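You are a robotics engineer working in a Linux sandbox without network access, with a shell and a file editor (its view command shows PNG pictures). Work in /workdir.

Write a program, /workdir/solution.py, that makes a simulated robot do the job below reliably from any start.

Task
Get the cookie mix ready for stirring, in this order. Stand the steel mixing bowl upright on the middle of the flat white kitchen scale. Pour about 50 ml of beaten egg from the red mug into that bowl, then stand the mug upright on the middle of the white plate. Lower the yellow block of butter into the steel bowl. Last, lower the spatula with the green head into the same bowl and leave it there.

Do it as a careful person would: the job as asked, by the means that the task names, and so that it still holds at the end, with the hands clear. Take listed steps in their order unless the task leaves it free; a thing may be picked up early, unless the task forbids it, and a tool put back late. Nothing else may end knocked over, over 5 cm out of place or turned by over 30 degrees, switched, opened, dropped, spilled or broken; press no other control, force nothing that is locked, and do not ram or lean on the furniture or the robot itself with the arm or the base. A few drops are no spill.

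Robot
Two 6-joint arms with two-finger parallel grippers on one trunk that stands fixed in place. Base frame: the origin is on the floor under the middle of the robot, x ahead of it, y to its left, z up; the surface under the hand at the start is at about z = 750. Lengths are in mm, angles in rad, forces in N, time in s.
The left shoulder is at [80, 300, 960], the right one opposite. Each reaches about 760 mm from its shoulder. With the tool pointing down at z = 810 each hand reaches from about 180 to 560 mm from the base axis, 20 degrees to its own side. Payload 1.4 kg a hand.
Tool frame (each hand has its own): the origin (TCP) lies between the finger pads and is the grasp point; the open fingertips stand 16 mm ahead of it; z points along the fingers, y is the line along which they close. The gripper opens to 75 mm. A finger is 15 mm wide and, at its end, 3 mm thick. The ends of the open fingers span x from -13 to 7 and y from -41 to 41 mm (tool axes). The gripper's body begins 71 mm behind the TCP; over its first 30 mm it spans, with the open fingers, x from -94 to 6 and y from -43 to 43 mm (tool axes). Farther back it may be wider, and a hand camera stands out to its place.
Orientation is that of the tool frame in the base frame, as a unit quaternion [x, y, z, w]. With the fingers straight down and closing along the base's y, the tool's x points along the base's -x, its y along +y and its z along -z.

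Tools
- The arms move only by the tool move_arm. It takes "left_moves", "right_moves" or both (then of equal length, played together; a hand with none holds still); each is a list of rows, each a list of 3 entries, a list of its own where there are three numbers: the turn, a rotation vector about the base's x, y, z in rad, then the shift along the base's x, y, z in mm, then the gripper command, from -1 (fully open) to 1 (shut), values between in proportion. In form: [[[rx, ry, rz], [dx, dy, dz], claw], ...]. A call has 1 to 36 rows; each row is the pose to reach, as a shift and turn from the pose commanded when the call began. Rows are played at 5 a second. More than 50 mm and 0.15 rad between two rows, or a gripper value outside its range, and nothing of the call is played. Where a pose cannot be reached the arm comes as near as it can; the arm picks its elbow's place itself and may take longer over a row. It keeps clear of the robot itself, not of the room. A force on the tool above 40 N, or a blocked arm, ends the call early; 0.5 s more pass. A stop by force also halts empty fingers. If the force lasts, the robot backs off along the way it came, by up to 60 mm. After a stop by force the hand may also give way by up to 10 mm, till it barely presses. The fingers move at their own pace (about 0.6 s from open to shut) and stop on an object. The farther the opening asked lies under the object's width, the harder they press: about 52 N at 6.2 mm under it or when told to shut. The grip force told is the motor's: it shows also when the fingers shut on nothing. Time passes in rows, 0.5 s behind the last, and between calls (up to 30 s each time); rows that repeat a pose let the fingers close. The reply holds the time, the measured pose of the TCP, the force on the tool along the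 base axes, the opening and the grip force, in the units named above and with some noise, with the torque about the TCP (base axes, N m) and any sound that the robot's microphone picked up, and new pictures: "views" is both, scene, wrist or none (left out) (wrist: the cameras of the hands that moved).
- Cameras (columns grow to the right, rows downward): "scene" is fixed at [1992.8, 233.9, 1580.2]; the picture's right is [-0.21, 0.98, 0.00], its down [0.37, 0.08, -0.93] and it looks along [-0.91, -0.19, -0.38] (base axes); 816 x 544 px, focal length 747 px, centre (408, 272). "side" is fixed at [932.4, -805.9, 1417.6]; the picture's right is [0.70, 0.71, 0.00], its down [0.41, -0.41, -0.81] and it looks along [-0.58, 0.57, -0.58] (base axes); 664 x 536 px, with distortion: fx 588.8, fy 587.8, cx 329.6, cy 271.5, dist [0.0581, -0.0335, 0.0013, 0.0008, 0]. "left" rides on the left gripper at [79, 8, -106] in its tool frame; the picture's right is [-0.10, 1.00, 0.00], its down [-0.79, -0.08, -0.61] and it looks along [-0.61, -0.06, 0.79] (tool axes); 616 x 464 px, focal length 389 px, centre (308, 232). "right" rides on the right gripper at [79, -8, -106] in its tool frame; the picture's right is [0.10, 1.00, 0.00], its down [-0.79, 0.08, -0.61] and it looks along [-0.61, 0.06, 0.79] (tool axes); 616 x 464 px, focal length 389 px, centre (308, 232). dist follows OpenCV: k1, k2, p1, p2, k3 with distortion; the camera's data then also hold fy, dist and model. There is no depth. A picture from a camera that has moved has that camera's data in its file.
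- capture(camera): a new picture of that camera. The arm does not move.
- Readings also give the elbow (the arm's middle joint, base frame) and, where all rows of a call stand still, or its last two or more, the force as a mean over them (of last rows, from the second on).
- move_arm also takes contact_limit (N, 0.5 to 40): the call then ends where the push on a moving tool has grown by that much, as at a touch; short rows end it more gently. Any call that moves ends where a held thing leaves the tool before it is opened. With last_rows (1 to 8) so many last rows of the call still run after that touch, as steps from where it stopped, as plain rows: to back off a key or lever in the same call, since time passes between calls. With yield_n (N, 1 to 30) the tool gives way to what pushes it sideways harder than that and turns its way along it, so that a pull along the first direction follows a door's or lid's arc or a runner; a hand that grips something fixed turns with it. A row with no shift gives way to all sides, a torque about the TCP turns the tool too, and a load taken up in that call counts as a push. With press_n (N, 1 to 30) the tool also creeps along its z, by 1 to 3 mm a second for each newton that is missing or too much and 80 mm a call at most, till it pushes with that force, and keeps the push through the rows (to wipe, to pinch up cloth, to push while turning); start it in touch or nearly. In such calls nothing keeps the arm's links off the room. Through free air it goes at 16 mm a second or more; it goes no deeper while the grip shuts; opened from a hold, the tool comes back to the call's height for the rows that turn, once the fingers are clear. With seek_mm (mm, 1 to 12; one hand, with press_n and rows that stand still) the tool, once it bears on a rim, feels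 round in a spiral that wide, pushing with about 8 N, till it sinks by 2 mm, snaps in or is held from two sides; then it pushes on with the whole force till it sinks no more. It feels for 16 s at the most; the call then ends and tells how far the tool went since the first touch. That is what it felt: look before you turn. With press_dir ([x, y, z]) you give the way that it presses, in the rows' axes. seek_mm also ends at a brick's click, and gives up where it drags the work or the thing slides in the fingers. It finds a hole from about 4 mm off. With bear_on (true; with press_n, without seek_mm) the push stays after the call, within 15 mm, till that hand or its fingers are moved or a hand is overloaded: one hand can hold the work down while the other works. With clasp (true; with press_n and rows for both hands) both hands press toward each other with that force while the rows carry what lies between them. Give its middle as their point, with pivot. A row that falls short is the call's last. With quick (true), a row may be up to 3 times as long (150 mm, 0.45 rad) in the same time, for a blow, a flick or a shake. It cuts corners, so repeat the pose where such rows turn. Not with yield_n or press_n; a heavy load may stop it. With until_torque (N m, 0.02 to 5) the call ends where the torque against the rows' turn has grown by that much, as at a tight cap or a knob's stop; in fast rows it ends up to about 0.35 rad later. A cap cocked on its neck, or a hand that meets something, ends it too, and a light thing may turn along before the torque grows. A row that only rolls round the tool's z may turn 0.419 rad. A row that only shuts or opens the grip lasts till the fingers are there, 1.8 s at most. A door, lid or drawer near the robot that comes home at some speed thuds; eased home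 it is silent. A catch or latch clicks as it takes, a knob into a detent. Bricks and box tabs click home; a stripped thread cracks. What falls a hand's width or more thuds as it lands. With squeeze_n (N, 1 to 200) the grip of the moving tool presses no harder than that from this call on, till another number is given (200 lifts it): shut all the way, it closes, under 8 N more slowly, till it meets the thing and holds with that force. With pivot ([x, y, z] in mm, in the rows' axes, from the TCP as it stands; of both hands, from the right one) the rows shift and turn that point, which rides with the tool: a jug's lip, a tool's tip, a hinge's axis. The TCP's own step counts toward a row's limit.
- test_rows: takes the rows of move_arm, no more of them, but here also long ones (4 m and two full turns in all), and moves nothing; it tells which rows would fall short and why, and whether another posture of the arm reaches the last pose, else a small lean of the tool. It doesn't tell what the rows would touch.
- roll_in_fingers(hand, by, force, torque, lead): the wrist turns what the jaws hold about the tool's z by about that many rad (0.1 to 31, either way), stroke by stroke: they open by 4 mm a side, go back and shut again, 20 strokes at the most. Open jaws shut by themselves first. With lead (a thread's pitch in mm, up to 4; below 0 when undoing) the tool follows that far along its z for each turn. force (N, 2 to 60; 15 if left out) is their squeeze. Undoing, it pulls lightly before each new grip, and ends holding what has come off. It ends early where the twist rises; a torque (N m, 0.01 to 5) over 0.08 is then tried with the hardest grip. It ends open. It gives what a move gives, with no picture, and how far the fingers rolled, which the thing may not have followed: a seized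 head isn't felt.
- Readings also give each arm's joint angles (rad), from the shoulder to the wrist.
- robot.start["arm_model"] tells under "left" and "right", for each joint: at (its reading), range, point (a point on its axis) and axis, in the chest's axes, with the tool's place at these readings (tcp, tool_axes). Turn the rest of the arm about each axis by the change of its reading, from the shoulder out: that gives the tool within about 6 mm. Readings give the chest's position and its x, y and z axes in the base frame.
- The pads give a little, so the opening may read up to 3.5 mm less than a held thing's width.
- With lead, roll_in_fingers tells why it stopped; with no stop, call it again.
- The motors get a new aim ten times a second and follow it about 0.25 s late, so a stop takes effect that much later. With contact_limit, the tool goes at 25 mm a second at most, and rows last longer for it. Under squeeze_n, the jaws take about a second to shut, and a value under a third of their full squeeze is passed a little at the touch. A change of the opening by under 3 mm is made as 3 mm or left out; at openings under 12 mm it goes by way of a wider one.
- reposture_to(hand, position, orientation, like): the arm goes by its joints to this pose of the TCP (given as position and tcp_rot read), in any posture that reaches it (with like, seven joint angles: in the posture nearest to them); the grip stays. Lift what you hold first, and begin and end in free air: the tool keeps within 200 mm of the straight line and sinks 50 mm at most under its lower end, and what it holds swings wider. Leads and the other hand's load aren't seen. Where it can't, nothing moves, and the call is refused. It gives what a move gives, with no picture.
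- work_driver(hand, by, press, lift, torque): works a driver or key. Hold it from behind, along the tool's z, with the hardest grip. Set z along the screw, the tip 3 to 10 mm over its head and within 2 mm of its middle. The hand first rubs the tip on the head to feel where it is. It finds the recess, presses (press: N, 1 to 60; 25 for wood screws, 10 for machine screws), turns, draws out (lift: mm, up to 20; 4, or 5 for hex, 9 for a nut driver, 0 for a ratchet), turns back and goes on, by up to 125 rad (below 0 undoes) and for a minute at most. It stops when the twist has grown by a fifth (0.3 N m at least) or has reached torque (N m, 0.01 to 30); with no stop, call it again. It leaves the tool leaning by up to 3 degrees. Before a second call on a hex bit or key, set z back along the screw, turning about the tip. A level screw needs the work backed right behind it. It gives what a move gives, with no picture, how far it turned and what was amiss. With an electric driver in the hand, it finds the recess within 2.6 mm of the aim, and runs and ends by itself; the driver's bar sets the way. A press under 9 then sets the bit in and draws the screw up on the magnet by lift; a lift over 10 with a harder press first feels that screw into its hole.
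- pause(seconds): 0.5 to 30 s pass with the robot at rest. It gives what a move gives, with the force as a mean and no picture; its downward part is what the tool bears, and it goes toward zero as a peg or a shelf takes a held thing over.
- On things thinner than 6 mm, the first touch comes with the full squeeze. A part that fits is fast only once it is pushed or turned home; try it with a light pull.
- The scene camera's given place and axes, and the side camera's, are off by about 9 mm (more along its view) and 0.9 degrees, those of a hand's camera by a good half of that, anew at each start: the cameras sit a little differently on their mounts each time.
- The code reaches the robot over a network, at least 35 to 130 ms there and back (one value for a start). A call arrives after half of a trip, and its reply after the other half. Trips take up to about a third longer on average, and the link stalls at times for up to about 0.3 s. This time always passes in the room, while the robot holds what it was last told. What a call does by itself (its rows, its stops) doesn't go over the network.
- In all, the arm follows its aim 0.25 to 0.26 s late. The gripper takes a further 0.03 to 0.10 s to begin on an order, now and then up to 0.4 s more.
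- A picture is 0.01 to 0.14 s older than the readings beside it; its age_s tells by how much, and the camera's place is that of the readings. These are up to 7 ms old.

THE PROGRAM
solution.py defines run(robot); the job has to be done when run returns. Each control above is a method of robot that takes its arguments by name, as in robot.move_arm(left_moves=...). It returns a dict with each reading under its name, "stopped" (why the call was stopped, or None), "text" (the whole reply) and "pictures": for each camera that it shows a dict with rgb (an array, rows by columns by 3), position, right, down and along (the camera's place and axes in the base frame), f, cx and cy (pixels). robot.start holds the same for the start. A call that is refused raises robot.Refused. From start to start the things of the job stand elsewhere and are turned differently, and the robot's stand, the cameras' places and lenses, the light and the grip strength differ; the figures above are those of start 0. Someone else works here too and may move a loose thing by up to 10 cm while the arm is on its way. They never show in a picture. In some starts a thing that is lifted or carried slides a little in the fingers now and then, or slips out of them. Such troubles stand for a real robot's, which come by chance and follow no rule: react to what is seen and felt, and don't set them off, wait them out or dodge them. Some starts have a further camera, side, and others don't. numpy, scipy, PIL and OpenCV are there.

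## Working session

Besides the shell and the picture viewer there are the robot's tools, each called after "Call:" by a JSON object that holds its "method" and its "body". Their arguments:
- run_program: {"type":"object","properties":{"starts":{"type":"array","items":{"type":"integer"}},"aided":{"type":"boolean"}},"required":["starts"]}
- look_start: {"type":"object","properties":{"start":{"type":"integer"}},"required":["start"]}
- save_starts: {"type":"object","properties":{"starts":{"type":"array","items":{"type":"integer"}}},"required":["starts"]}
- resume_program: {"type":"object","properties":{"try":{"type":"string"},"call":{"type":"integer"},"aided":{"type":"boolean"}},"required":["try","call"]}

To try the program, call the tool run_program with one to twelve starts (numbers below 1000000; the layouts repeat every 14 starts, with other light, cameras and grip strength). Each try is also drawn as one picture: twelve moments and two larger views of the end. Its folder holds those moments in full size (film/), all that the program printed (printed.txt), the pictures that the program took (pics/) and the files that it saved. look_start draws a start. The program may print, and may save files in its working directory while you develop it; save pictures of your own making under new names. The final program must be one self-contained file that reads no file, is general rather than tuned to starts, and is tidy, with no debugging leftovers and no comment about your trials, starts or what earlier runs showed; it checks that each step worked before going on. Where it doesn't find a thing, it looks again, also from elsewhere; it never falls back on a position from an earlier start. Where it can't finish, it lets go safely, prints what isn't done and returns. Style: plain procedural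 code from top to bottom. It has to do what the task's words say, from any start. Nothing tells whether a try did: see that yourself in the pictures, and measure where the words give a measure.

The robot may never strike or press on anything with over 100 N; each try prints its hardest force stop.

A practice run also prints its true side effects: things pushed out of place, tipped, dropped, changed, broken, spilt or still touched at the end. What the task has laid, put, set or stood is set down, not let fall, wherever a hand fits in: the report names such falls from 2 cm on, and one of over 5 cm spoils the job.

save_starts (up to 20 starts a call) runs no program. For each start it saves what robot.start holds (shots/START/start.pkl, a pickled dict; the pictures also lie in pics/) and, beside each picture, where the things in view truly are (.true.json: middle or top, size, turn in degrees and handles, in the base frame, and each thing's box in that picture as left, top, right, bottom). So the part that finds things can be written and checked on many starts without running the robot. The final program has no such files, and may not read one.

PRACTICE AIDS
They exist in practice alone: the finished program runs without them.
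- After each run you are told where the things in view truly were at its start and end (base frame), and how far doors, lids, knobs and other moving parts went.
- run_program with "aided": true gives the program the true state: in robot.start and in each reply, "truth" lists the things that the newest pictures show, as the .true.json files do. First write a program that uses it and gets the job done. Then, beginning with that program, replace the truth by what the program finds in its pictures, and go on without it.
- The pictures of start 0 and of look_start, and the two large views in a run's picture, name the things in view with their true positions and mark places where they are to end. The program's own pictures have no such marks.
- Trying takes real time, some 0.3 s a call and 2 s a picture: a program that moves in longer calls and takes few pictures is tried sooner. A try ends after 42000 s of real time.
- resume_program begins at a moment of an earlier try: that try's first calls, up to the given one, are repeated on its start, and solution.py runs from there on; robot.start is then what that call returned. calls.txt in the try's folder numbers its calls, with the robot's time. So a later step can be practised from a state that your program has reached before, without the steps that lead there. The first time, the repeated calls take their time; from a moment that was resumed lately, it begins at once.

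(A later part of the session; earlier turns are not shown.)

```bash
cd /workdir && cat src/p2_vision.py
```

```text
# ---------------------------------------------------------------- pictures

FINGER = np.array([(7, 0, 16), (7, 4, 16), (-9, 0, 16), (-45, 0, -20), (-94, 0, -60), (7, 25, -45), (7, 33, -71), (7, 0, -71)])
FINGERTIP = np.array([6.0, 1.5, 15.5])
WOOD = np.array([-0.18, -0.3, 5.0])
CELL = 3.0
REACHES = (16, 16, 13, 10, 7, 5, 4, 3, 2.5, 2.5)
EDGE_NOISE, FINE_DEPTH = 1.5, 270.0
NECK_SHARE = 0.27  # of the outline of the spatula's head, which its handle may hide
EDGE_STEP = {"blue": 0.035, "dark": 0.025, "steel": 0.03, "red": 0.04, "yellow": 0.012, "green": 0.04}


def project(lens, camera, points):
    local = (np.asarray(points, float) - camera[:3, 3]) @ camera[:3, :3]
    return local[..., :2] / np.maximum(local[..., 2:], 1.0) * lens["f"] + (lens["cx"], lens["cy"])


def sample(image, pixels):
    grid = np.asarray(pixels, np.float32).reshape(len(pixels), -1, 2)
    values = cv2.remap(image, grid[..., 0], grid[..., 1], cv2.INTER_LINEAR, borderMode=cv2.BORDER_CONSTANT)
    return values.reshape(pixels.shape[:-1] + image.shape[2:])


def finger_points(points, side, width):
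    return (points + (0, width / 2, 0)) * (1, side, 1)


def view_of(S, hand, reply):
    """A hand camera's picture with its colours measured against the table's wood."""
    picture, width = reply["pictures"][hand], S.reply[hand + "_width"]
    joints = read_joints(S.reply, hand)
    mount = inverse(forward(S.arms[hand], joints)[0]) @ read_camera(picture)
    free = np.zeros(picture["rgb"].shape[:2], np.uint8)
    free[2:int(0.8 * len(free)), 2:-2] = 1
    for side in (-1, 1):
        corners = project(picture, S.arms[hand].mount @ mount_error(S.mean, hand), finger_points(FINGER, side, width))
        corners = cv2.convexHull(np.clip(corners, -3000, 3000).astype(np.int32))
        cv2.fillConvexPoly(free, corners, 0)
        cv2.polylines(free, [corners], True, 0, 10 if S.arms[hand].calibrated else 50)
    logs = np.log(cv2.GaussianBlur(picture["rgb"].astype(np.float32), (0, 0), 0.9) + 10)
    red, green, blue = logs.transpose(2, 0, 1)
    tones = np.dstack([green - red, blue - green, green])
    woody = (free > 0) & (np.abs(tones[..., :2] - WOOD[:2]) < (0.1, 0.12)).all(axis=2) & (green > 4.3)
    if woody.mean() > 0.15:
        S.wood[hand] = np.median(tones[woody], axis=0)
    greener, bluer, brighter = (tones - S.wood.get(hand, WOOD)).astype(np.float32).transpose(2, 0, 1)
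    pale = ramp(greener, -0.02, 0.07) * ramp(bluer, 0.08, 0.18) * ramp(greener, 0.5, 0.4)
    colours = {
        "white": pale * ramp(bluer, 0.17, 0.26) * ramp(brighter, -0.55, -0.3),
        "red": ramp(greener, -0.2, -0.36),
        "green": ramp(greener, 0.28, 0.4) * ramp(bluer, 0.3, 0.2),
        "yellow": ramp(greener, 0.04, 0.1) * ramp(greener, 0.35, 0.27) * ramp(bluer, 0.15, 0.08) * ramp(brighter, -0.3, -0.05),
    }
    channels = {"blue": blue, "dark": -red, "steel": 2 * blue - red - 0.5 * green,
                "red": red - green, "yellow": 1.25 * green - red - 0.1 * blue, "green": green - red}
    return SimpleNamespace(hand=hand, lens=picture, joints=joints, mount=mount, free=free.astype(np.float32),
                           colours=colours, channels=channels, logs=logs)


def fit_mount(S, hand):
    """Corrects the camera's mount by the open fingertips, which stay dark in every picture."""
    arm, slot = S.arms[hand], slice(SLOTS[hand].stop - 6, SLOTS[hand].stop)
    brightest = cv2.GaussianBlur(np.max([still.max(axis=2) for still in arm.stills], axis=0).astype(np.float32), (0, 0), 0.7)
    tips = np.array([finger_points(FINGERTIP, side, 75.0) for side in (-1, 1)])
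    found = []
    for column, row in project(arm.lens, arm.mount, tips).astype(int):
        window = brightest[row - 40:row + 70, column - 45:column + 45]
        low, high = np.percentile(window, [8, 70])
        _, labels, stats, _ = cv2.connectedComponentsWithStats((window < 0.55 * low + 0.45 * high).astype(np.uint8))
        if len(stats) < 2:
            return
        rows, columns = np.nonzero(labels == 1 + stats[1:, cv2.CC_STAT_AREA].argmax())
        found += [column - 45 + columns[rows <= rows.min() + 3].mean(), row - 40 + rows.min()]

    def expected(errors):
        return project(arm.lens, arm.mount @ pose(errors[3:], turn(errors[:3])), tips).ravel()

    slope = np.zeros((4, len(S.mean)))
    slope[:, slot] = np.array([expected(S.mean[slot] + step) - expected(S.mean[slot]) for step in 1e-4 * np.eye(6)]).T / 1e-4
    surprise, spread = found - expected(S.mean[slot]), slope @ S.cover @ slope.T + 1.5 ** 2 * np.eye(4)
    arm.calibrated = surprise @ np.linalg.solve(spread, surprise) < 40
    say('   mount', hand, surprise, surprise @ np.linalg.solve(spread, surprise))
    if arm.calibrated:
        gain = np.linalg.solve(spread, slope @ S.cover).T
        S.mean, S.cover = S.mean + gain @ surprise, S.cover - gain @ slope @ S.cover


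def silhouette(lens, camera, matrix, points):
    """Points along the outline that a convex shape shows: in its frame, in the picture, and the outward normals."""
    local = carry(inverse(camera) @ matrix, points)
    points = points[local[:, 2] > 25]
    if len(points) < 4:
        return np.zeros((0, 3)), np.zeros((0, 2)), np.zeros((0, 2))
    pixels = project(lens, camera, carry(matrix, points))
    order = ConvexHull(pixels, qhull_options="QJ").vertices
    order = np.r_[order, order[0]]
    sides = np.diff(pixels[order], axis=0)
    lengths = np.r_[0, np.cumsum(np.linalg.norm(sides, axis=1))]
    marks = np.linspace(0, lengths[-1], int(np.clip(lengths[-1] / 5, 24, 120)), endpoint=False) + 0.3
    along = np.array([np.interp(marks, lengths, points[order, k]) for k in range(3)]).T
    sides = unit(sides[np.clip(np.searchsorted(lengths, marks) - 1, 0, len(sides) - 1)])
    return along, project(lens, camera, carry(matrix, along)), np.c_[sides[:, 1], -sides[:, 0]]


def edges_near(view, channel, pixels, normals, reach):
    """Where a channel drops along each normal, and whether it clearly does."""
    steps = np.arange(-reach - 1.5, reach + 1.6, 0.5)
    tangents = np.c_[-normals[:, 1], normals[:, 0]]
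    lines = pixels[:, None] + steps[:, None] * normals[:, None]
    values = np.mean([sample(view.channels[channel], lines + side * tangents[:, None]) for side in (-1.5, 0, 1.5)], axis=0)
    free = sample(view.free, lines) > 0.99
    drops, steps = (values[:, :-4] - values[:, 4:]) / 2 * (free[:, :-4] & free[:, 4:]), steps[2:-2]
    peaks = (drops[:, 1:-1] >= drops[:, :-2]) & (drops[:, 1:-1] >= drops[:, 2:])
    worth = peaks * np.sqrt(np.maximum(drops[:, 1:-1], 0)) * np.exp(-0.5 * (steps[1:-1] / reach) ** 2)
    rows, best = np.arange(len(pixels)), worth.argmax(axis=1) + 1
    before, peak, after = drops[rows, best - 1], drops[rows, best], drops[rows, best + 1]
    offsets = steps[best] + 0.25 * np.clip((before - after) / np.minimum(before - 2 * peak + after, -1e-9), -1, 1)
    return pixels + offsets[:, None] * normals, (peak > EDGE_STEP[channel]) & peaks[rows, best - 1]


def fit(S, view, name, reference, prior, reaches, first=None):
    """An iterated Kalman update that lays a thing's outlines on the picture's edges. It changes nothing in S."""
    (mean, cover), slot, size = prior, SLOTS[name], len(S.mean)
    start, spread = np.r_[mean, np.zeros(6)], np.diag(np.r_[np.zeros(size), PICTURE_SPREAD ** 2])
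    spread[:size, :size] = cover
    state = start if first is None else np.r_[first, np.zeros(6)]
    for reach in reaches:
        camera, arm_slope = true_camera(S, view, state)
        camera, matrix = nudged(camera, state[size:]), nudged(reference, state[slot])
        slopes, misses, shown, whole = [np.zeros((0, 12))], [np.zeros(0)], 0, 0
        for points, channel in OUTLINES[name]:
            along, pixels, normals = silhouette(view.lens, camera, matrix, points)
            if not len(along):
                return None
            world = carry(matrix, along)
            local = carry(inverse(camera), world)
            slack = np.clip(FINE_DEPTH / local[:, 2].mean(), 1, 2.5)
            edges, clear = edges_near(view, channel, pixels, normals, reach * slack)
            free = sample(view.free, pixels) > 0.99
            shown, whole = shown + free.sum(), whole + len(free)
            pull = np.c_[normals, -(normals * local[:, :2]).sum(axis=1) / local[:, 2]] * view.lens["f"] / local[:, 2:]
            pull = pull @ camera[:3, :3].T
            slope = np.c_[np.cross(pull, world - camera[:3, 3]), -pull, np.cross(world - matrix[:3, 3], pull), pull]
            slopes.append(slope[clear & free] / slack)
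            misses.append(((edges - pixels) * normals).sum(axis=1)[clear & free] / slack)
        slopes, misses = np.vstack(slopes), np.concatenate(misses)
        if len(misses) < 12:
            return None
        link = np.zeros((12, size + 6))
        link[:6, SLOTS[view.hand]], link[:6, size:], link[6:, slot] = arm_slope, np.eye(6), np.eye(6)
        local_spread, moved = link @ spread @ link.T, link @ (state - start)
        left = misses
        for _ in range(3):
            weights = 1 / (1 + (left / (0.45 * reach)) ** 2) ** (1 if reach > 6 else 2) / max(EDGE_NOISE, 0.35 * reach) ** 2
            knowledge = slopes.T @ (weights[:, None] * slopes)
            mixer = np.linalg.inv(np.eye(12) + knowledge @ local_spread)
            push = mixer @ (slopes.T @ (weights * (misses + slopes @ moved)))
            left = misses + slopes @ (moved - local_spread @ push)
        state = start + spread @ link.T @ push
    cover = (spread - spread @ link.T @ mixer @ knowledge @ link @ spread)[:size, :size]
    match = (np.abs(left) < 1.3).sum() / shown / (1 - NECK_SHARE * (name == "spatula"))
    return SimpleNamespace(mean=state[:size], cover=(cover + cover.T) / 2, reference=reference,
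                           camera=nudged(true_camera(S, view, state)[0], state[size:]), pose=nudged(reference, state[slot]),
                           shown=shown / whole, match=match, strain=push @ local_spread @ push)


def face_scores(view, name, pixels, free):
    """For each yaw, how well a thing's face covers its colour in a picture as seen from above."""
    _, outline, colour, yaws = FACES[name]
    likeness = (2 * sample(view.colours[colour], pixels) - 1) * free
    middle, disc = int(np.abs(outline[:, :2]).max() * 1.3 / CELL) + 8, cv2.getStructuringElement(cv2.MORPH_ELLIPSE, (11, 11))
    scores = []
    for yaw in yaws:
        face = np.zeros((2 * middle + 1,) * 2, np.float32)
        cv2.fillConvexPoly(face, cv2.convexHull(np.rint(carry(spin(UP, yaw), outline)[:, :2] / CELL + middle).astype(np.int32)), 1)
        around, border = cv2.dilate(face, disc) - face, face - cv2.erode(face, disc)
        scores.append(cv2.filter2D(likeness, -1, (face / face.sum() + border / border.sum()) / 2 - 0.6 * around / around.sum()))
    return scores


def rim_scores(view, name, pixels, free):
    """How well a round rim lies on edges that drop outward, in a picture as seen from above."""
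    _, outline, channel, _ = FACES[name]
    above = cv2.GaussianBlur(sample(view.channels[channel], pixels), (0, 0), 1.0)
    slopes = -np.dstack(np.gradient(above)[::-1]) * (cv2.erode(free.astype(np.float32), np.ones((5, 5)))[..., None] > 0.99)
    slopes /= np.linalg.norm(slopes, axis=2, keepdims=True) + 0.02
    radius = np.abs(outline[:, :2]).max() / CELL
    offsets = np.dstack(np.meshgrid(*[np.arange(-int(radius) - 4, int(radius) + 5)] * 2))
    band = np.exp(-0.5 * ((np.linalg.norm(offsets, axis=2) - radius) / 0.8) ** 2)
    score = sum(cv2.filter2D(slopes[..., k], -1, band * unit(offsets)[..., k] / band.sum()) for k in (0, 1))
    if name == "mug":
        nearby = (np.linalg.norm(offsets, axis=2) > radius).astype(np.float32)
        score *= ramp(cv2.filter2D(sample(view.colours["red"], pixels) * free, -1, nearby / nearby.sum()), 0.0, 0.04)
    return [score + 0.4]


def candidates(S, view, name, mean, near):
    """The likeliest poses of a thing in a picture."""
    height, _, _, yaws = FACES[name]
    camera = true_camera(S, view, mean)[0]
    xs, ys = np.arange(40, 900, CELL), camera[1, 3] + np.arange(-600, 600, CELL)
    grid = np.dstack([*np.meshgrid(xs, ys), np.full((len(ys), len(xs)), TABLE + height + S.supports[name])])
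    pixels = project(view.lens, camera, grid)
    free = sample(view.free, pixels) * ((grid - camera[:3, 3]) @ camera[:3, 2] > 30)
    allowed = (grid[..., 0] > 130) & (grid[..., 0] < 740)
    if near is not None:
        allowed &= np.linalg.norm(grid[..., :2] - near[:2, 3], axis=2) < 160
    scores = np.array((rim_scores if name in ("bowl", "mug") else face_scores)(view, name, pixels, free)) * allowed
    best, found = scores.max(axis=0), []
    while len(found) < 3 and best.max() > 0.62:
        row, column = np.unravel_index(best.argmax(), best.shape)
        found.append(standing(grid[row, column], yaws[scores[:, row, column].argmax()], S.supports[name]))
        best[np.linalg.norm(grid - grid[row, column], axis=2) < 35] = 0
    return found


def share(view, colour, camera, points):
    """How much of a colour the picture has at some points; None if it hardly shows them."""
    pixels = project(view.lens, camera, points)
    free = sample(view.free, pixels) > 0.99
    return sample(view.colours[colour], pixels)[free].mean() if free.mean() > 0.3 else None


def display_contrast(view, camera, matrix):
    """How much darker the scale is at its display than at the same place of the other end."""
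    patch = np.array([(x, y, 0) for x in (-7, 0, 7) for y in range(-24, 25, 6)])
    levels = []
    for middle in (DISPLAY, DISPLAY + (26, 0, 0)):
        pixels = project(view.lens, camera, carry(matrix, patch + middle))
        free = sample(view.free, pixels) > 0.99
        if free.mean() < 0.4:
            return 0.0
        levels.append(np.median(sample(view.logs, pixels)[free] @ (1.0, -1.0, 0.5)))
    return levels[1] - levels[0]


def trusted(result, least_shown=0.45):
    return result is not None and result.shown >= least_shown and result.match >= 0.6 and result.strain < 40


def search(S, view, name, near=None):
    """The best fit of a thing in a picture, whatever was known of its pose."""
    prior, results = forgetting(S, name, RESTING_SPREAD), []
    slope = true_camera(S, view, S.mean)[1][:3]
    arm_cover = S.cover[SLOTS[view.hand], SLOTS[view.hand]]
    variances, directions = np.linalg.eigh(slope @ arm_cover @ slope.T)
    doubt = np.zeros(len(S.mean))
    doubt[SLOTS[view.hand]] = arm_cover @ slope.T @ directions[:, -1] / np.sqrt(variances[-1])
    for sigmas in (0, -1.3, 1.3) if variances[-1] > np.radians(1.5) ** 2 else (0,):
        first = prior[0] + sigmas * doubt
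        for guess in candidates(S, view, name, first, near):
            for flip in (0, 180) if name in ("scale", "spatula") else (0,):
                result = fit(S, view, name, guess @ spin(UP, flip), prior, REACHES, first)
                if trusted(result) and (name != "scale" or display_contrast(view, result.camera, result.pose) > 0.08):
                    results.append(result)
    return max(results, key=lambda result: result.match * result.shown ** 0.5, default=None)


def adopt(S, name, result):
    S.mean, S.cover, S.references[name] = result.mean.copy(), result.cover, result.pose
    S.mean[SLOTS[name]] = 0


def unblocked(S, view, name):
    """The view without the parts where tall things stand before a thing."""
    camera, free = true_camera(S, view, S.mean)[0], view.free.copy()
    far = np.linalg.norm(where(S, name)[:3, 3] - camera[:3, 3]) if name in S.references else 0
    for other in ({"bowl", "mug"} & set(S.references) | set(S.held)) - {name}:
        points = carry(where(S, other), BODIES[other])
        ahead = points[(points - camera[:3, 3]) @ camera[:3, 2] > 10]
        if len(ahead) > 2 and (other in S.held or np.linalg.norm(points.mean(axis=0) - camera[:3, 3]) < far + 30):
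            hull = cv2.convexHull(np.clip(project(view.lens, camera, ahead), -9000, 9000).astype(np.int32))
            cv2.fillConvexPoly(free, hull, 0)
            cv2.polylines(free, [hull], True, 0, 8)
    return SimpleNamespace(**dict(vars(view), free=free))


def observe(S, view, name, least_shown=0.35):
    """Updates a resting thing from a picture. Tells whether the picture shows it, there or elsewhere."""
    view = unblocked(S, view, name)
    known = name in S.references
    result = fit(S, view, name, S.references[name], (S.mean, S.cover), REACHES[1:]) if known else None
    if not (trusted(result, least_shown) and result.strain < 22):
        result = search(S, view, name, where(S, name) if known else None)
        if result is None:
            return False
        S.handle_score *= name != "mug"
    adopt(S, name, result)
    if name == "mug":
        find_handle(S, view, result.camera)
    return True


def find_handle(S, view, camera):
    """Turns the mug's frame toward the red that stands out from its body."""
    mug = where(S, "mug")
    body = project(view.lens, camera, carry(mug, OUTLINES["mug"][1][0]))
    body = cv2.convexHull(np.clip(body, -3000, 3000).astype(np.int32))
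    outside = view.free.copy()
    cv2.fillConvexPoly(outside, body, 0)
    cv2.polylines(outside, [body], True, 0, 6)
    yaws = np.arange(0, 360, 4)
    pixels = project(view.lens, camera, np.array([carry(mug @ spin(UP, yaw), MUG_HANDLE) for yaw in yaws]))
    scores = sample(outside * (2 * view.colours["red"] - 1), pixels).mean(axis=1)
    scores = (scores + np.roll(scores, 1) + np.roll(scores, -1)) / 3
    say('   handle', float(scores.max()) * 10, yaws[scores.argmax()], np.linalg.norm(camera[:3, 3] - mug[:3, 3]))
    if scores.max() > max(0.25, 0.85 * S.handle_score):
        S.references["mug"] = S.references["mug"] @ spin(UP, yaws[scores.argmax()])
        S.handle_score = scores.max()


def fit_loosely(S, view, name, reference, pivot, shift):
    """A fit of a thing that is free to swing about a point and to shift a little, with the camera taken as known."""
    slot, swing = SLOTS[name], np.eye(6)
    swing[3:, :3] = np.cross(np.eye(3), reference[:3, 3] - pivot).T
    mean, cover = S.mean.copy(), np.zeros_like(S.cover)
    mean[slot], cover[slot, slot] = 0, swing @ np.diag(np.r_[[np.radians(7)] * 3, [shift] * 3] ** 2) @ swing.T
    return fit(S, view, name, reference, (mean, cover), (24, 24, 20) + REACHES)


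def observe_held(S, view, name):
    """Measures how a held thing sits in the fingers, between which it may have pivoted. Tells whether the picture shows it."""
    hand, grip = S.held[name]
    tool, view, rated = true_tool(S, hand), unblocked(S, view, name), []
    for degrees in (0, -8, 8, -16, 16, -24, 24, -32, 32):
        result = fit_loosely(S, view, name, tool @ spin((0, 1, 0), degrees) @ grip, tool[:3, 3], 4 if hand == view.hand else 8)
        if trusted(result, 0.2):
            rated.append((result.match - abs(degrees) / 400, result))
    if rated:
        best = max(rated, key=lambda entry: entry[0])[1]
        S.held[name] = (hand, inverse(tool) @ true_camera(S, view, S.mean)[0] @ inverse(best.camera) @ best.pose)
    say('   held', name, bool(rated), np.degrees(turn_vector(S.held[name][1] @ inverse(grip))), S.held[name][1][:3, 3] - grip[:3, 3])
    return bool(rated)
```

```bash
cd /workdir && cat src/p3_motion.py
```

```text
# ---------------------------------------------------------------- moving

CRUISE = 930.0
STIFFNESS = np.array([80.0, 80.0, 80.0, 10.0, 10.0, 10.0])
OPEN, SHUT = -1.0, 1.0
PARKED = {"left": tool_down((300, 420, 990), 10), "right": tool_down((300, -420, 990), -10)}

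# Points in the tool frame of a shut finger's edges, and of the gripper's body, the wrist, the camera and its stalk.
FINGER_EDGES = np.array([(x, y, z) for z, y, back in ((16, 3, -10), (1, 5, -24), (-14, 8, -38), (-28, 12, -52), (-42, 17, -66), (-57, 24, -81), (-76, 26, -90))
                         for x in np.linspace(7, back, 2 + int(-back / 30))])
HAND = np.array([(x, y, z) for x in (6, -19, -44, -69, -94) for y in (-47, -23, 0, 23, 47) for z in (-71, -100)]
                + [point for z in (-130, -170) for point in ring(38, z, -44, count=8)]
                + [(x, y, z) for x in (72, 104) for y in (-20, 20) for z in (-100, -132)] + [(30, 0, -112), (55, 0, -112)], float)


def claw_for(width):
    return 1 - 2 * width / 75


def hand_points(width):
    return np.vstack([finger_points(FINGER_EDGES, side, width) for side in (-1, 1)] + [HAND])


def box_distance(points, low, high):
    beyond = np.maximum(np.subtract(low, points), np.subtract(points, high))
    return np.linalg.norm(np.maximum(beyond, 0), axis=1) + np.minimum(beyond.max(axis=1), 0)


def bowl_wall(heights):
    return np.interp(heights, [0, 10, 25, 50, 75, 92, 95, 101], [58, 76, 91, 103, 109, 111, 117, 117])


def clearance(S, points, ignore=()):
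    """The least distance of some points from the robot's shelf and the known things."""
    distances = [box_distance(points, (-100, -400, 840), (150, 400, 925))]
    for name in set(S.references) - set(S.held) - set(ignore):
        local = carry(inverse(where(S, name)), points)
        rounded = np.c_[np.linalg.norm(local[:, :2], axis=1), 0 * local[:, 1], local[:, 2]]
        if name == "bowl":
            rounded[:, 0] -= bowl_wall(local[:, 2])
            distances.append(box_distance(rounded, (-500, -500, 0), (0, 500, BOWL_HEIGHT)))
        elif name == "mug":
            distances.append(box_distance(rounded, (-500, -500, 0), (MUG_RADIUS, 500, MUG_HEIGHT)))
            distances.append(box_distance(local, (0, -8, 20), (77, 8, 86)))
        elif name == "plate":
            distances.append(box_distance(rounded, (-500, -500, 0), (100, 500, 22)))
        elif name == "spatula":
            distances.append(box_distance(local, (SPATULA_END, -11, 0), (0, 11, 13)))
            distances.append(box_distance(local, (-54, -27, 0), (SPATULA_TIP, 27, 11)))
        else:
            corners = OUTLINES[name][0][0]
            distances.append(box_distance(local, (*corners.min(axis=0)[:2], 0), corners.max(axis=0)))
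    return np.min(distances)


def shifted(matrix, shift):
    return pose(matrix[:3, 3] + shift, matrix[:3, :3])


def between(a, b, part):
    return pose(a[:3, 3] + part * (b[:3, 3] - a[:3, 3]), turn(part * turn_vector(b @ inverse(a))) @ a[:3, :3])


def reachable(S, hand, *tools):
    joints = None
    for tool in tools:
        joints, room = solve_joints(S, hand, tool, joints)
        if room < 0.09:
            return False
    return True


def eased(S, hand, tool):
    """A pose in free air, with the fingers swung away from the shoulder by as much as the wrist needs."""
    axis = np.cross(tool[:3, 3] - S.arms[hand].points[0], UP)
    choices = [spin(axis, degrees, tool[:3, 3]) @ tool for degrees in range(0, 36, 5)]
    return next((choice for choice in choices if reachable(S, hand, choice)), tool)


def play(S, hand, origin, poses, hold=1, **options):
    """Leads a hand's command as from one pose through the others. Returns why it was stopped, or None."""
    arm = S.arms[hand]
    for part in np.array_split(np.arange(len(poses)), 1 + len(poses) // 21):
        rows = [[turn_vector(poses[i] @ inverse(origin)).tolist(), (poses[i][:3, 3] - origin[:3, 3]).tolist(), arm.claw] for i in part]
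        S.reply = S.robot.move_arm(**{hand + "_moves": rows + rows[-1:] * hold * int(part[-1] == len(poses) - 1)}, **options)
        arm.command, origin = nudged(arm.command, np.r_[rows[-1][0], rows[-1][1]]), poses[part[-1]]
        if S.reply["stopped"]:
            arm.command = read_tool(S.reply, hand)
            break
    if arm.claw == SHUT and S.reply[hand + "_width"] < arm.gripped:
        raise Slipped
    return S.reply["stopped"]


def aim(arm, joints, load):
    """The command at which the soft joints come to some readings under a load (newtons, point in the tool frame)."""
    tool, links = forward(arm, joints)
    if load is None:
        return tool
    torques = [np.cross(carry(tool, load[1]) - point, -UP * load[0]) @ axis / 1000 for point, axis, _ in links]
    return forward(arm, joints - np.divide(torques, STIFFNESS))[0]


def paced(poses, step, sweep):
    """Rows along a line of poses, at most step mm and sweep degrees apart, gentler at both ends."""
    effort = [max(np.linalg.norm(b[:3, 3] - a[:3, 3]) / step, np.degrees(np.linalg.norm(turn_vector(b @ inverse(a)))) / sweep, 1e-6)
              for a, b in zip(poses, poses[1:])]
    marks = np.r_[0, np.cumsum(effort)]
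    count = int(np.ceil(marks[-1])) + 2 * (marks[-1] > 1)
    pace = np.minimum(np.minimum(np.arange(count) + 1, count - np.arange(count)) / 3, 1)
    places = np.interp(np.cumsum(pace) / pace.sum() * marks[-1], marks, np.arange(len(poses)))
    return [between(poses[min(int(p), len(poses) - 2)], poses[min(int(p), len(poses) - 2) + 1], p - min(int(p), len(poses) - 2))
            for p in places]


def move(S, hand, *targets, origin=None, step=35, sweep=7.5, hold=1, **options):
    """Moves the true tool in straight lines through some poses, counting from where it is or from an earlier target."""
    arm, joints = S.arms[hand], read_joints(S.reply, hand)
    poses = [aim(arm, joints if origin is None else solve_joints(S, hand, origin, joints)[0], arm.borne)]
    for target in targets:
        joints = solve_joints(S, hand, target, joints)[0]
        poses.append(aim(arm, joints, arm.load))
    arm.borne = arm.load
    return play(S, hand, poses[0], paced(poses, step, sweep), hold, **options)


def settle(S, hand, target, within=2.0, degrees=1.0, tries=3):
    """Takes out what the soft joints have left of a move."""
    for _ in range(tries):
        tool = true_tool(S, hand)
        if np.linalg.norm(tool[:3, 3] - target[:3, 3]) < within and np.linalg.norm(turn_vector(tool @ inverse(target))) < np.radians(degrees):
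            return
        move(S, hand, between(tool, target, 0.8))


def travel(S, hand, target, cruise=CRUISE, step=42, sweep=8.0, hold=2, **options):
    """Goes to a pose by way of the joints, above everything on the table."""
    arm, tool = S.arms[hand], true_tool(S, hand)
    S.cover[SLOTS[hand], SLOTS[hand]] += arm.drift
    over = [eased(S, hand, shifted(p, UP * (cruise - p[2, 3]))) if p[2, 3] < cruise else p for p in (tool, target)]
    first = solve_joints(S, hand, over[0], read_joints(S.reply, hand))[0]
    last = solve_joints(S, hand, over[1])[0]
    poses = [aim(arm, read_joints(S.reply, hand), arm.borne)]
    for part in np.linspace(0, 1, 13):
        way = aim(arm, first + part * (last - first), arm.load)
        poses.append(shifted(way, UP * max(cruise - 15 - way[2, 3], 0)))
    poses.append(aim(arm, solve_joints(S, hand, target, last)[0], arm.load))
    arm.borne = arm.load
    return play(S, hand, poses[0], paced(poses, step, sweep), hold, **options)


def unload(S, hand):
    """Lets the command back to where the tool is, so that the arm does not spring when the fingers open."""
    arm = S.arms[hand]
    arm.load = arm.borne = None
    play(S, hand, arm.command, paced([arm.command, read_tool(S.reply, hand)], 14, 2.5))


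def set_claw(S, hand, claw, **options):
    S.arms[hand].claw = claw
    S.reply = S.robot.move_arm(**{hand + "_moves": [[[0, 0, 0], [0, 0, 0], claw]] * 2}, **options)
    return S.reply[hand + "_width"]


# ---------------------------------------------------------------- looking

SWEEP = [(380, 450, 760), (350, 270, 760), (380, 90, 760), (540, 200, 800), (260, 400, 760), (260, 150, 760),
         (500, 400, 780), (380, 600, 760), (520, 20, 800), (220, 550, 760), (200, 280, 760), (350, -60, 760)]
VIEW_DISTANCE = {"scale": 330, "plate": 330, "bowl": 320, "mug": 230, "butter": 280, "spatula": 280}


def snapshot(S, hand):
    reply, arm = S.robot.capture(camera=hand), S.arms[hand]
    if not arm.calibrated and S.reply[hand + "_width"] > 74:
        arm.stills = arm.stills[-2:] + [reply["pictures"][hand]["rgb"]]
        if len(arm.stills) == 3:
            fit_mount(S, hand)
    return view_of(S, hand, reply)


def apart(points, others):
    return np.linalg.norm(points[:, None] - others, axis=2).min()


def other_hand(S, hand):
    other = HANDS[hand == "left"]
    return carry(true_tool(S, other), hand_points(S.reply[other + "_width"]))


def viewpoints(S, hand, point, distance, tilts=(-10, 0, 10, 20, 30)):
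    """Tool poses that show a point above the fingertips, the steepest views first."""
    arm, found = S.arms[hand], []
    ahead, other = bearing(np.subtract(point, arm.points[0])), other_hand(S, hand)
    ray = arm.mount[:3, :3] @ unit((0, -0.3, 1))
    for swing in (0, -30, 30, -60, 60, -90, 90):
        for tilt in tilts:
            axes = tool_down((0, 0, 0), ahead + swing)[:3, :3] @ spin((0, 1, 0), -tilt)[:3, :3]
            tool = pose(point - axes @ (ray * distance + arm.mount[:3, 3]), axes)
            points = carry(tool, hand_points(75))
            if points[:, 2].min() > 885 and clearance(S, points) > 25 and apart(points, other) > 90:
                found.append((tilt + abs(swing) / 6, swing, tool))
    used = []
    for _, swing, tool in sorted(found, key=lambda entry: entry[0]):
        if swing not in used and solve_joints(S, hand, tool)[1] > 0.1:
            used.append(swing)
            yield tool


def look(S, hand, tool, names):
    """Takes a picture from a pose and updates the things that it shows."""
    travel(S, hand, tool)
    view = snapshot(S, hand)
    return [name for name in names if name not in S.held and observe(S, view, name)]


def sight(S, name):
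    """The point of a thing that a camera is aimed at."""
    return where(S, name)[:3, 3] + UP * FACES[name][0]


def survey(S, hand, wanted, others=(), least=0):
    """Sweeps a hand's half of the table till the wanted things are found, noting others too. Tells whether they are."""
    side = 1 if hand == "left" else -1
    for count, (x, y, z) in enumerate(SWEEP, 1):
        for tool in islice(viewpoints(S, hand, np.array([x, side * y, z]), 340), 1):
            look(S, hand, tool, [name for name in THINGS if name in wanted or name in others])
        if count >= least and all(name in S.references for name in wanted):
            return True
    return False


def look_closely(S, hand, name, *others):
    """Looks at a thing where it was last seen, from several sides if need be, and at others that are in view."""
    for farther, skip in ((0, 0), (60, 0), (30, 1), (30, 2)):
        for tool in islice(viewpoints(S, hand, sight(S, name), VIEW_DISTANCE[name] + farther), skip, skip + 1):
            if name in look(S, hand, tool, [name, *others]) and (name != "mug" or S.handle_score > 0):
                return True
    return False


def locate(S, hand, name, *others):
    """Makes sure where a thing is, searching the table for it if it has gone."""
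    if name in S.references and look_closely(S, hand, name, *others):
        return
    for searcher in sorted(HANDS, key=lambda other: other != hand):
        if searcher not in [holder for holder, _ in S.held.values()]:
            S.references.pop(name, None)
            if searcher != hand:
                travel(S, hand, PARKED[hand])
            found = survey(S, searcher, [name])
            if searcher != hand:
                travel(S, searcher, PARKED[searcher])
            if found and look_closely(S, hand, name, *others):
                return
    raise GiveUp(f"the {name} was not found")
```

```bash
cd /workdir && cat src/p4_handling.py src/p6_run.py
```

```text
# ---------------------------------------------------------------- taking and setting down

# For each thing: the hand, the fingers' opening before and after, where the straight approach begins, how far the
# fingers reach past its top, the height of carrying, the squeeze, the least and greatest width, its weight and middle.
TAKING = {
    "bowl": SimpleNamespace(hand="left", opening=42, leaving=42, approach=85, depth=32, cruise=870,
                            squeeze=200, widths=(3, 22), weight=9.0, middle=(0, 0, 35)),
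    "mug": SimpleNamespace(hand="right", opening=32, leaving=32, approach=85, depth=30, cruise=985,
                           squeeze=200, widths=(1.5, 18), weight=3.5, middle=(3, 0, 40)),
    "butter": SimpleNamespace(hand="left", opening=72, leaving=68, approach=100, depth=30, cruise=930,
                              squeeze=5, widths=(48, 60), weight=2.0, middle=(0, 0, 18)),
    "spatula": SimpleNamespace(hand="left", opening=65, leaving=36, approach=100, depth=14, cruise=930,
                               squeeze=200, widths=(8, 24), weight=0.6, middle=(-55, 0, 6)),
}


def rim_pinch(azimuth, side, radius, height, inward=0.0, along=0.0):
    """A grip across a round wall, in the thing's frame; side tells which finger is outside."""
    tool = spin((0, 1, 0), inward) @ tool_down((0, 0, 0), -90 * side)
    return spin(UP, azimuth) @ pose((radius, 0, height)) @ tool @ pose((along, 0, 0))


def backed(tool, distance):
    return tool @ pose((0, 0, -distance))


def awkwardness(S, hand, tool):
    """A cost for turning the hand away from its arm's direction."""
    return abs(wrapped(bearing(-tool[:3, 0]) - bearing(tool[:3, 3] - S.arms[hand].points[0]))) / 10


def room_for(S, name, tool):
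    """How far the opened hand stays from everything else on its way to a grip of a thing."""
    points = hand_points(TAKING[name].opening)
    return clearance(S, np.vstack([carry(backed(tool, back), points) for back in (0, 25, 50, 80)]), [name])


def best_grip(S, name, grips):
    """Of some grips with their costs, the cheapest that the arm reaches, counting nearness to other things."""
    way, thing = TAKING[name], where(S, name)
    rooms = [room_for(S, name, thing @ grip) for _, grip in grips]
    rated = [(cost + awkwardness(S, way.hand, thing @ grip) + 3 * max(22 - room, 0) + 6 * max(6 - room, 0), grip)
             for room, (cost, grip) in zip(rooms, grips) if room > -8]
    for _, grip in sorted(rated, key=lambda entry: entry[0]):
        if reachable(S, way.hand, thing @ grip, backed(thing @ grip, way.approach)):
            return grip
    raise GiveUp(f"the hand does not get at the {name}")


def withdraw(S, hand):
    """Draws the parted fingers back along themselves; they open fully with the next move."""
    move(S, hand, *[eased(S, hand, backed(true_tool(S, hand), back)) for back in (35, 75)], step=20)
    S.arms[hand].claw = OPEN


def unmoved(S, view, name, seen):
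    """Tells whether a thing is still where it was seen. Failing twice to make it out at one place is put down to the view."""
    if observe(S, view, name, 0.15):
        say('   unmoved', gap(seen, where(S, name)))
        return gap(seen, where(S, name)) < 12 and seen[:3, 0] @ where(S, name)[:3, 0] > 0.95
    say('   UNSEEN', name)
    before, S.unseen = S.unseen, seen
    return before is not None and gap(before, seen) < 8


def take(S, name, grips):
    """Closes in on a thing that was just looked at, looking again on the way, and grips it. Tells whether it is held."""
    way, hand = TAKING[name], TAKING[name].hand
    seen, grip = where(S, name), best_grip(S, name, grips(S))
    travel(S, hand, backed(seen @ grip, way.approach), squeeze_n=200)
    if not unmoved(S, snapshot(S, hand), name, seen):
        return False
    tool = where(S, name) @ grip
    S.arms[hand].claw = claw_for(way.opening)
    if not move(S, hand, backed(tool, way.approach - 15), backed(tool, way.depth + 12), step=15):
        settle(S, hand, backed(tool, way.depth + 12))
        if unmoved(S, snapshot(S, hand), name, seen) and not move(S, hand, where(S, name) @ grip, step=8, contact_limit=18):
            settle(S, hand, where(S, name) @ grip, within=2.5, degrees=2, tries=2)
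            tool, S.arms[hand].command = true_tool(S, hand), read_tool(S.reply, hand)
            if way.widths[0] < set_claw(S, hand, SHUT, squeeze_n=way.squeeze) < way.widths[1]:
                S.held[name], S.arms[hand].gripped = (hand, inverse(tool) @ where(S, name)), way.widths[0]
                return True
            set_claw(S, hand, claw_for(way.opening), squeeze_n=200)
    withdraw(S, hand)
    return False


def tool_for(S, name, target):
    """The tool's pose that puts a held thing at a pose."""
    return target @ inverse(S.held[name][1])


def levelled(matrix):
    """The pose stood upright by the least turn about its origin."""
    axis = np.cross(matrix[:3, 2], UP)
    return pose(matrix[:3, 3], turn(unit(axis) * np.radians(lean(matrix))) @ matrix[:3, :3])


def lift(S, name, height):
    """Raises a thing that was just gripped, first drawing it out from under the bowl's rim."""
    way, (hand, grip), start = TAKING[name], S.held[name], where(S, name)
    S.arms[hand].load = (way.weight, carry(grip, way.middle))
    tool, away = true_tool(S, hand), np.zeros(3)
    if name != "bowl":
        bowl = where(S, "bowl")[:3, 3]
        points = np.vstack([carry(start, BODIES[name]), carry(tool, hand_points(S.reply[hand + "_width"]))])
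        offsets = (points[points[:, 2] < bowl[2] + BOWL_HEIGHT + 10] - bowl) * (1, 1, 0)
        nearest = offsets[np.linalg.norm(offsets, axis=1).argmin()]
        away = unit(nearest) * max(BOWL_RADIUS + 18 - np.linalg.norm(nearest), 0)
    S.sources[name] = shifted(start, away)
    move(S, hand, shifted(tool, UP * 10 + away * 0.4), shifted(tool, UP * 25 + away), shifted(tool, UP * height + away),
         step=3 if name == "butter" else 14, sweep=2.5)


def best_place(S, name, places):
    """Of some poses for a held thing with their costs, the cheapest that the arm reaches."""
    hand = S.held[name][0]
    for _, place in sorted(places, key=lambda entry: entry[0] + 2 * awkwardness(S, hand, tool_for(S, name, entry[1]))):
        tool = tool_for(S, name, place)
        if reachable(S, hand, shifted(tool, UP * 15), tool):
            return place
    raise GiveUp(f"the arm does not reach the place for the {name}")


def hover(S, name, target, camera):
    """Brings a held thing level to a point, looking how it sits in the fingers. Returns the last view."""
    hand = S.held[name][0]
    for _ in range(3):
        view = snapshot(S, camera)
        observe_held(S, view, name)
        thing = where(S, name)
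        if np.linalg.norm(thing[:3, 3] - target) < 5 and lean(thing) < 2.5:
            break
        move(S, hand, tool_for(S, name, levelled(pose(target, thing[:3, :3]))), step=10, sweep=2.5, hold=2)
    return view


def set_down(S, name, place, press=6):
    """Lowers a held thing from above its place and lets it go."""
    hand, above = S.held[name][0], shifted(place, UP * 12)
    move(S, hand, tool_for(S, name, above), step=12, sweep=2.5)
    settle(S, hand, tool_for(S, name, above), within=3, degrees=1.5)
    move(S, hand, tool_for(S, name, shifted(place, -UP * press)), step=6, sweep=2)
    release(S, name)


def over_bowl(S, matrix):
    return gap(matrix, where(S, "bowl")) < BOWL_RADIUS - 10


def release(S, name):
    """Opens the fingers, draws them back and notes where the thing should now rest."""
    hand = S.held[name][0]
    S.arms[hand].gripped = 0.0
    unload(S, hand)
    thing = where(S, name)
    del S.held[name]
    base, reach, height = {"bowl": ("scale", 90, PAN[2]), "mug": ("plate", 55, PLATE_FLOOR)}.get(name, (None, 0, 0))
    S.supports[name] = height if base in S.references and gap(thing, where(S, base)) < reach else 0.0
    assume(S, name, thing if base is None and over_bowl(S, thing) else standing(thing[:3, 3], bearing(thing[:3, 0]), S.supports[name]))
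    set_claw(S, hand, claw_for(TAKING[name].leaving), squeeze_n=200)
    withdraw(S, hand)


def put_back(S, name):
    """Sets a held thing down where it was lifted from."""
    hand = S.held[name][0]
    if S.arms[hand].load is None:
        return release(S, name)
    travel(S, hand, tool_for(S, name, shifted(S.sources[name], UP * 36)), cruise=TAKING[name].cruise, step=20, sweep=4)
    set_down(S, name, S.sources[name])
# ---------------------------------------------------------------- the job
# A step: the thing, the check that it is in place, its grips, and what is done with it once it is held.

STEPS = {
    "standing the bowl on the scale": ("bowl", bowl_placed, bowl_grips, deliver_bowl),
    "pouring the egg and standing the mug on the plate": ("mug", mug_placed, mug_grips, carry_mug),
    "lowering the butter into the bowl":
        ("butter", lambda S: lies_in_bowl(S, "butter"), butter_grips, lambda S: lower_in(S, "butter", butter_places)),
    "lowering the spatula into the bowl":
        ("spatula", lambda S: lies_in_bowl(S, "spatula"), spatula_grips, lambda S: lower_in(S, "spatula", spatula_places)),
}


def look_around(S):
    """Finds all the things, each hand looking over its half of the table."""
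    rows = [[[0, 0, 0], [0, 0, rise], OPEN] for rise in (30, 60, 90)]
    S.reply = S.robot.move_arm(left_moves=rows, right_moves=rows)
    for hand, wanted in (("right", ["plate", "mug"]), ("left", THINGS)):
        survey(S, hand, wanted, THINGS, 4)
        travel(S, hand, PARKED[hand])
    missing = [name for name in THINGS if name not in S.references]
    if missing and not survey(S, "right", missing):
        raise GiveUp("not found: " + ", ".join(name for name in missing if name not in S.references))
    travel(S, "right", PARKED["right"])


def put(S, name, placed, grips, deliver):
    """Takes a thing and delivers it, again if need be, till it is seen in its place."""
    for _ in range(8):
        if placed(S):
            return travel(S, TAKING[name].hand, PARKED[TAKING[name].hand])
        if take(S, name, grips):
            try:
                deliver(S)
            except Slipped:
                print('SLIPPED', name, S.reply['stopped'], S.reply['time_s'], where(S, name)[:3, 3].round())
                release(S, name)
    raise GiveUp(f"the {name} did not get to its place")


def let_go(S):
    """Puts back what is held and takes the hands away."""
    for name in list(S.held):
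        try:
            put_back(S, name)
        except Slipped:
            release(S, name)
    for hand in HANDS:
        travel(S, hand, PARKED[hand])


def make_room(S):
    """Moves the butter aside if the bowl is going to bar the way to it. The job goes on even if that fails."""
    try:
        put(S, "butter", butter_roomy, butter_grips, shift_butter)
    except GiveUp:
        let_go(S)


def run(robot):
    S, undone = begin(robot), list(STEPS)
    try:
        look_around(S)
        checkpoint(S, 'survey')
        make_room(S)
        for title, step in STEPS.items():
            put(S, *step)
            undone.remove(title)
            truth(S, step[0]); checkpoint(S, step[0])
        for title in list(STEPS)[:2]:
            undone.append(title)
            put(S, *STEPS[title])
            undone.remove(title)
        print(f"All steps are done, with {S.poured} g of egg in the bowl.")
    except (GiveUp, robot.Refused) as trouble:
        print(f"Stopped: {trouble}. Not done: {'; '.join(undone)}.")
        let_go(S)
```

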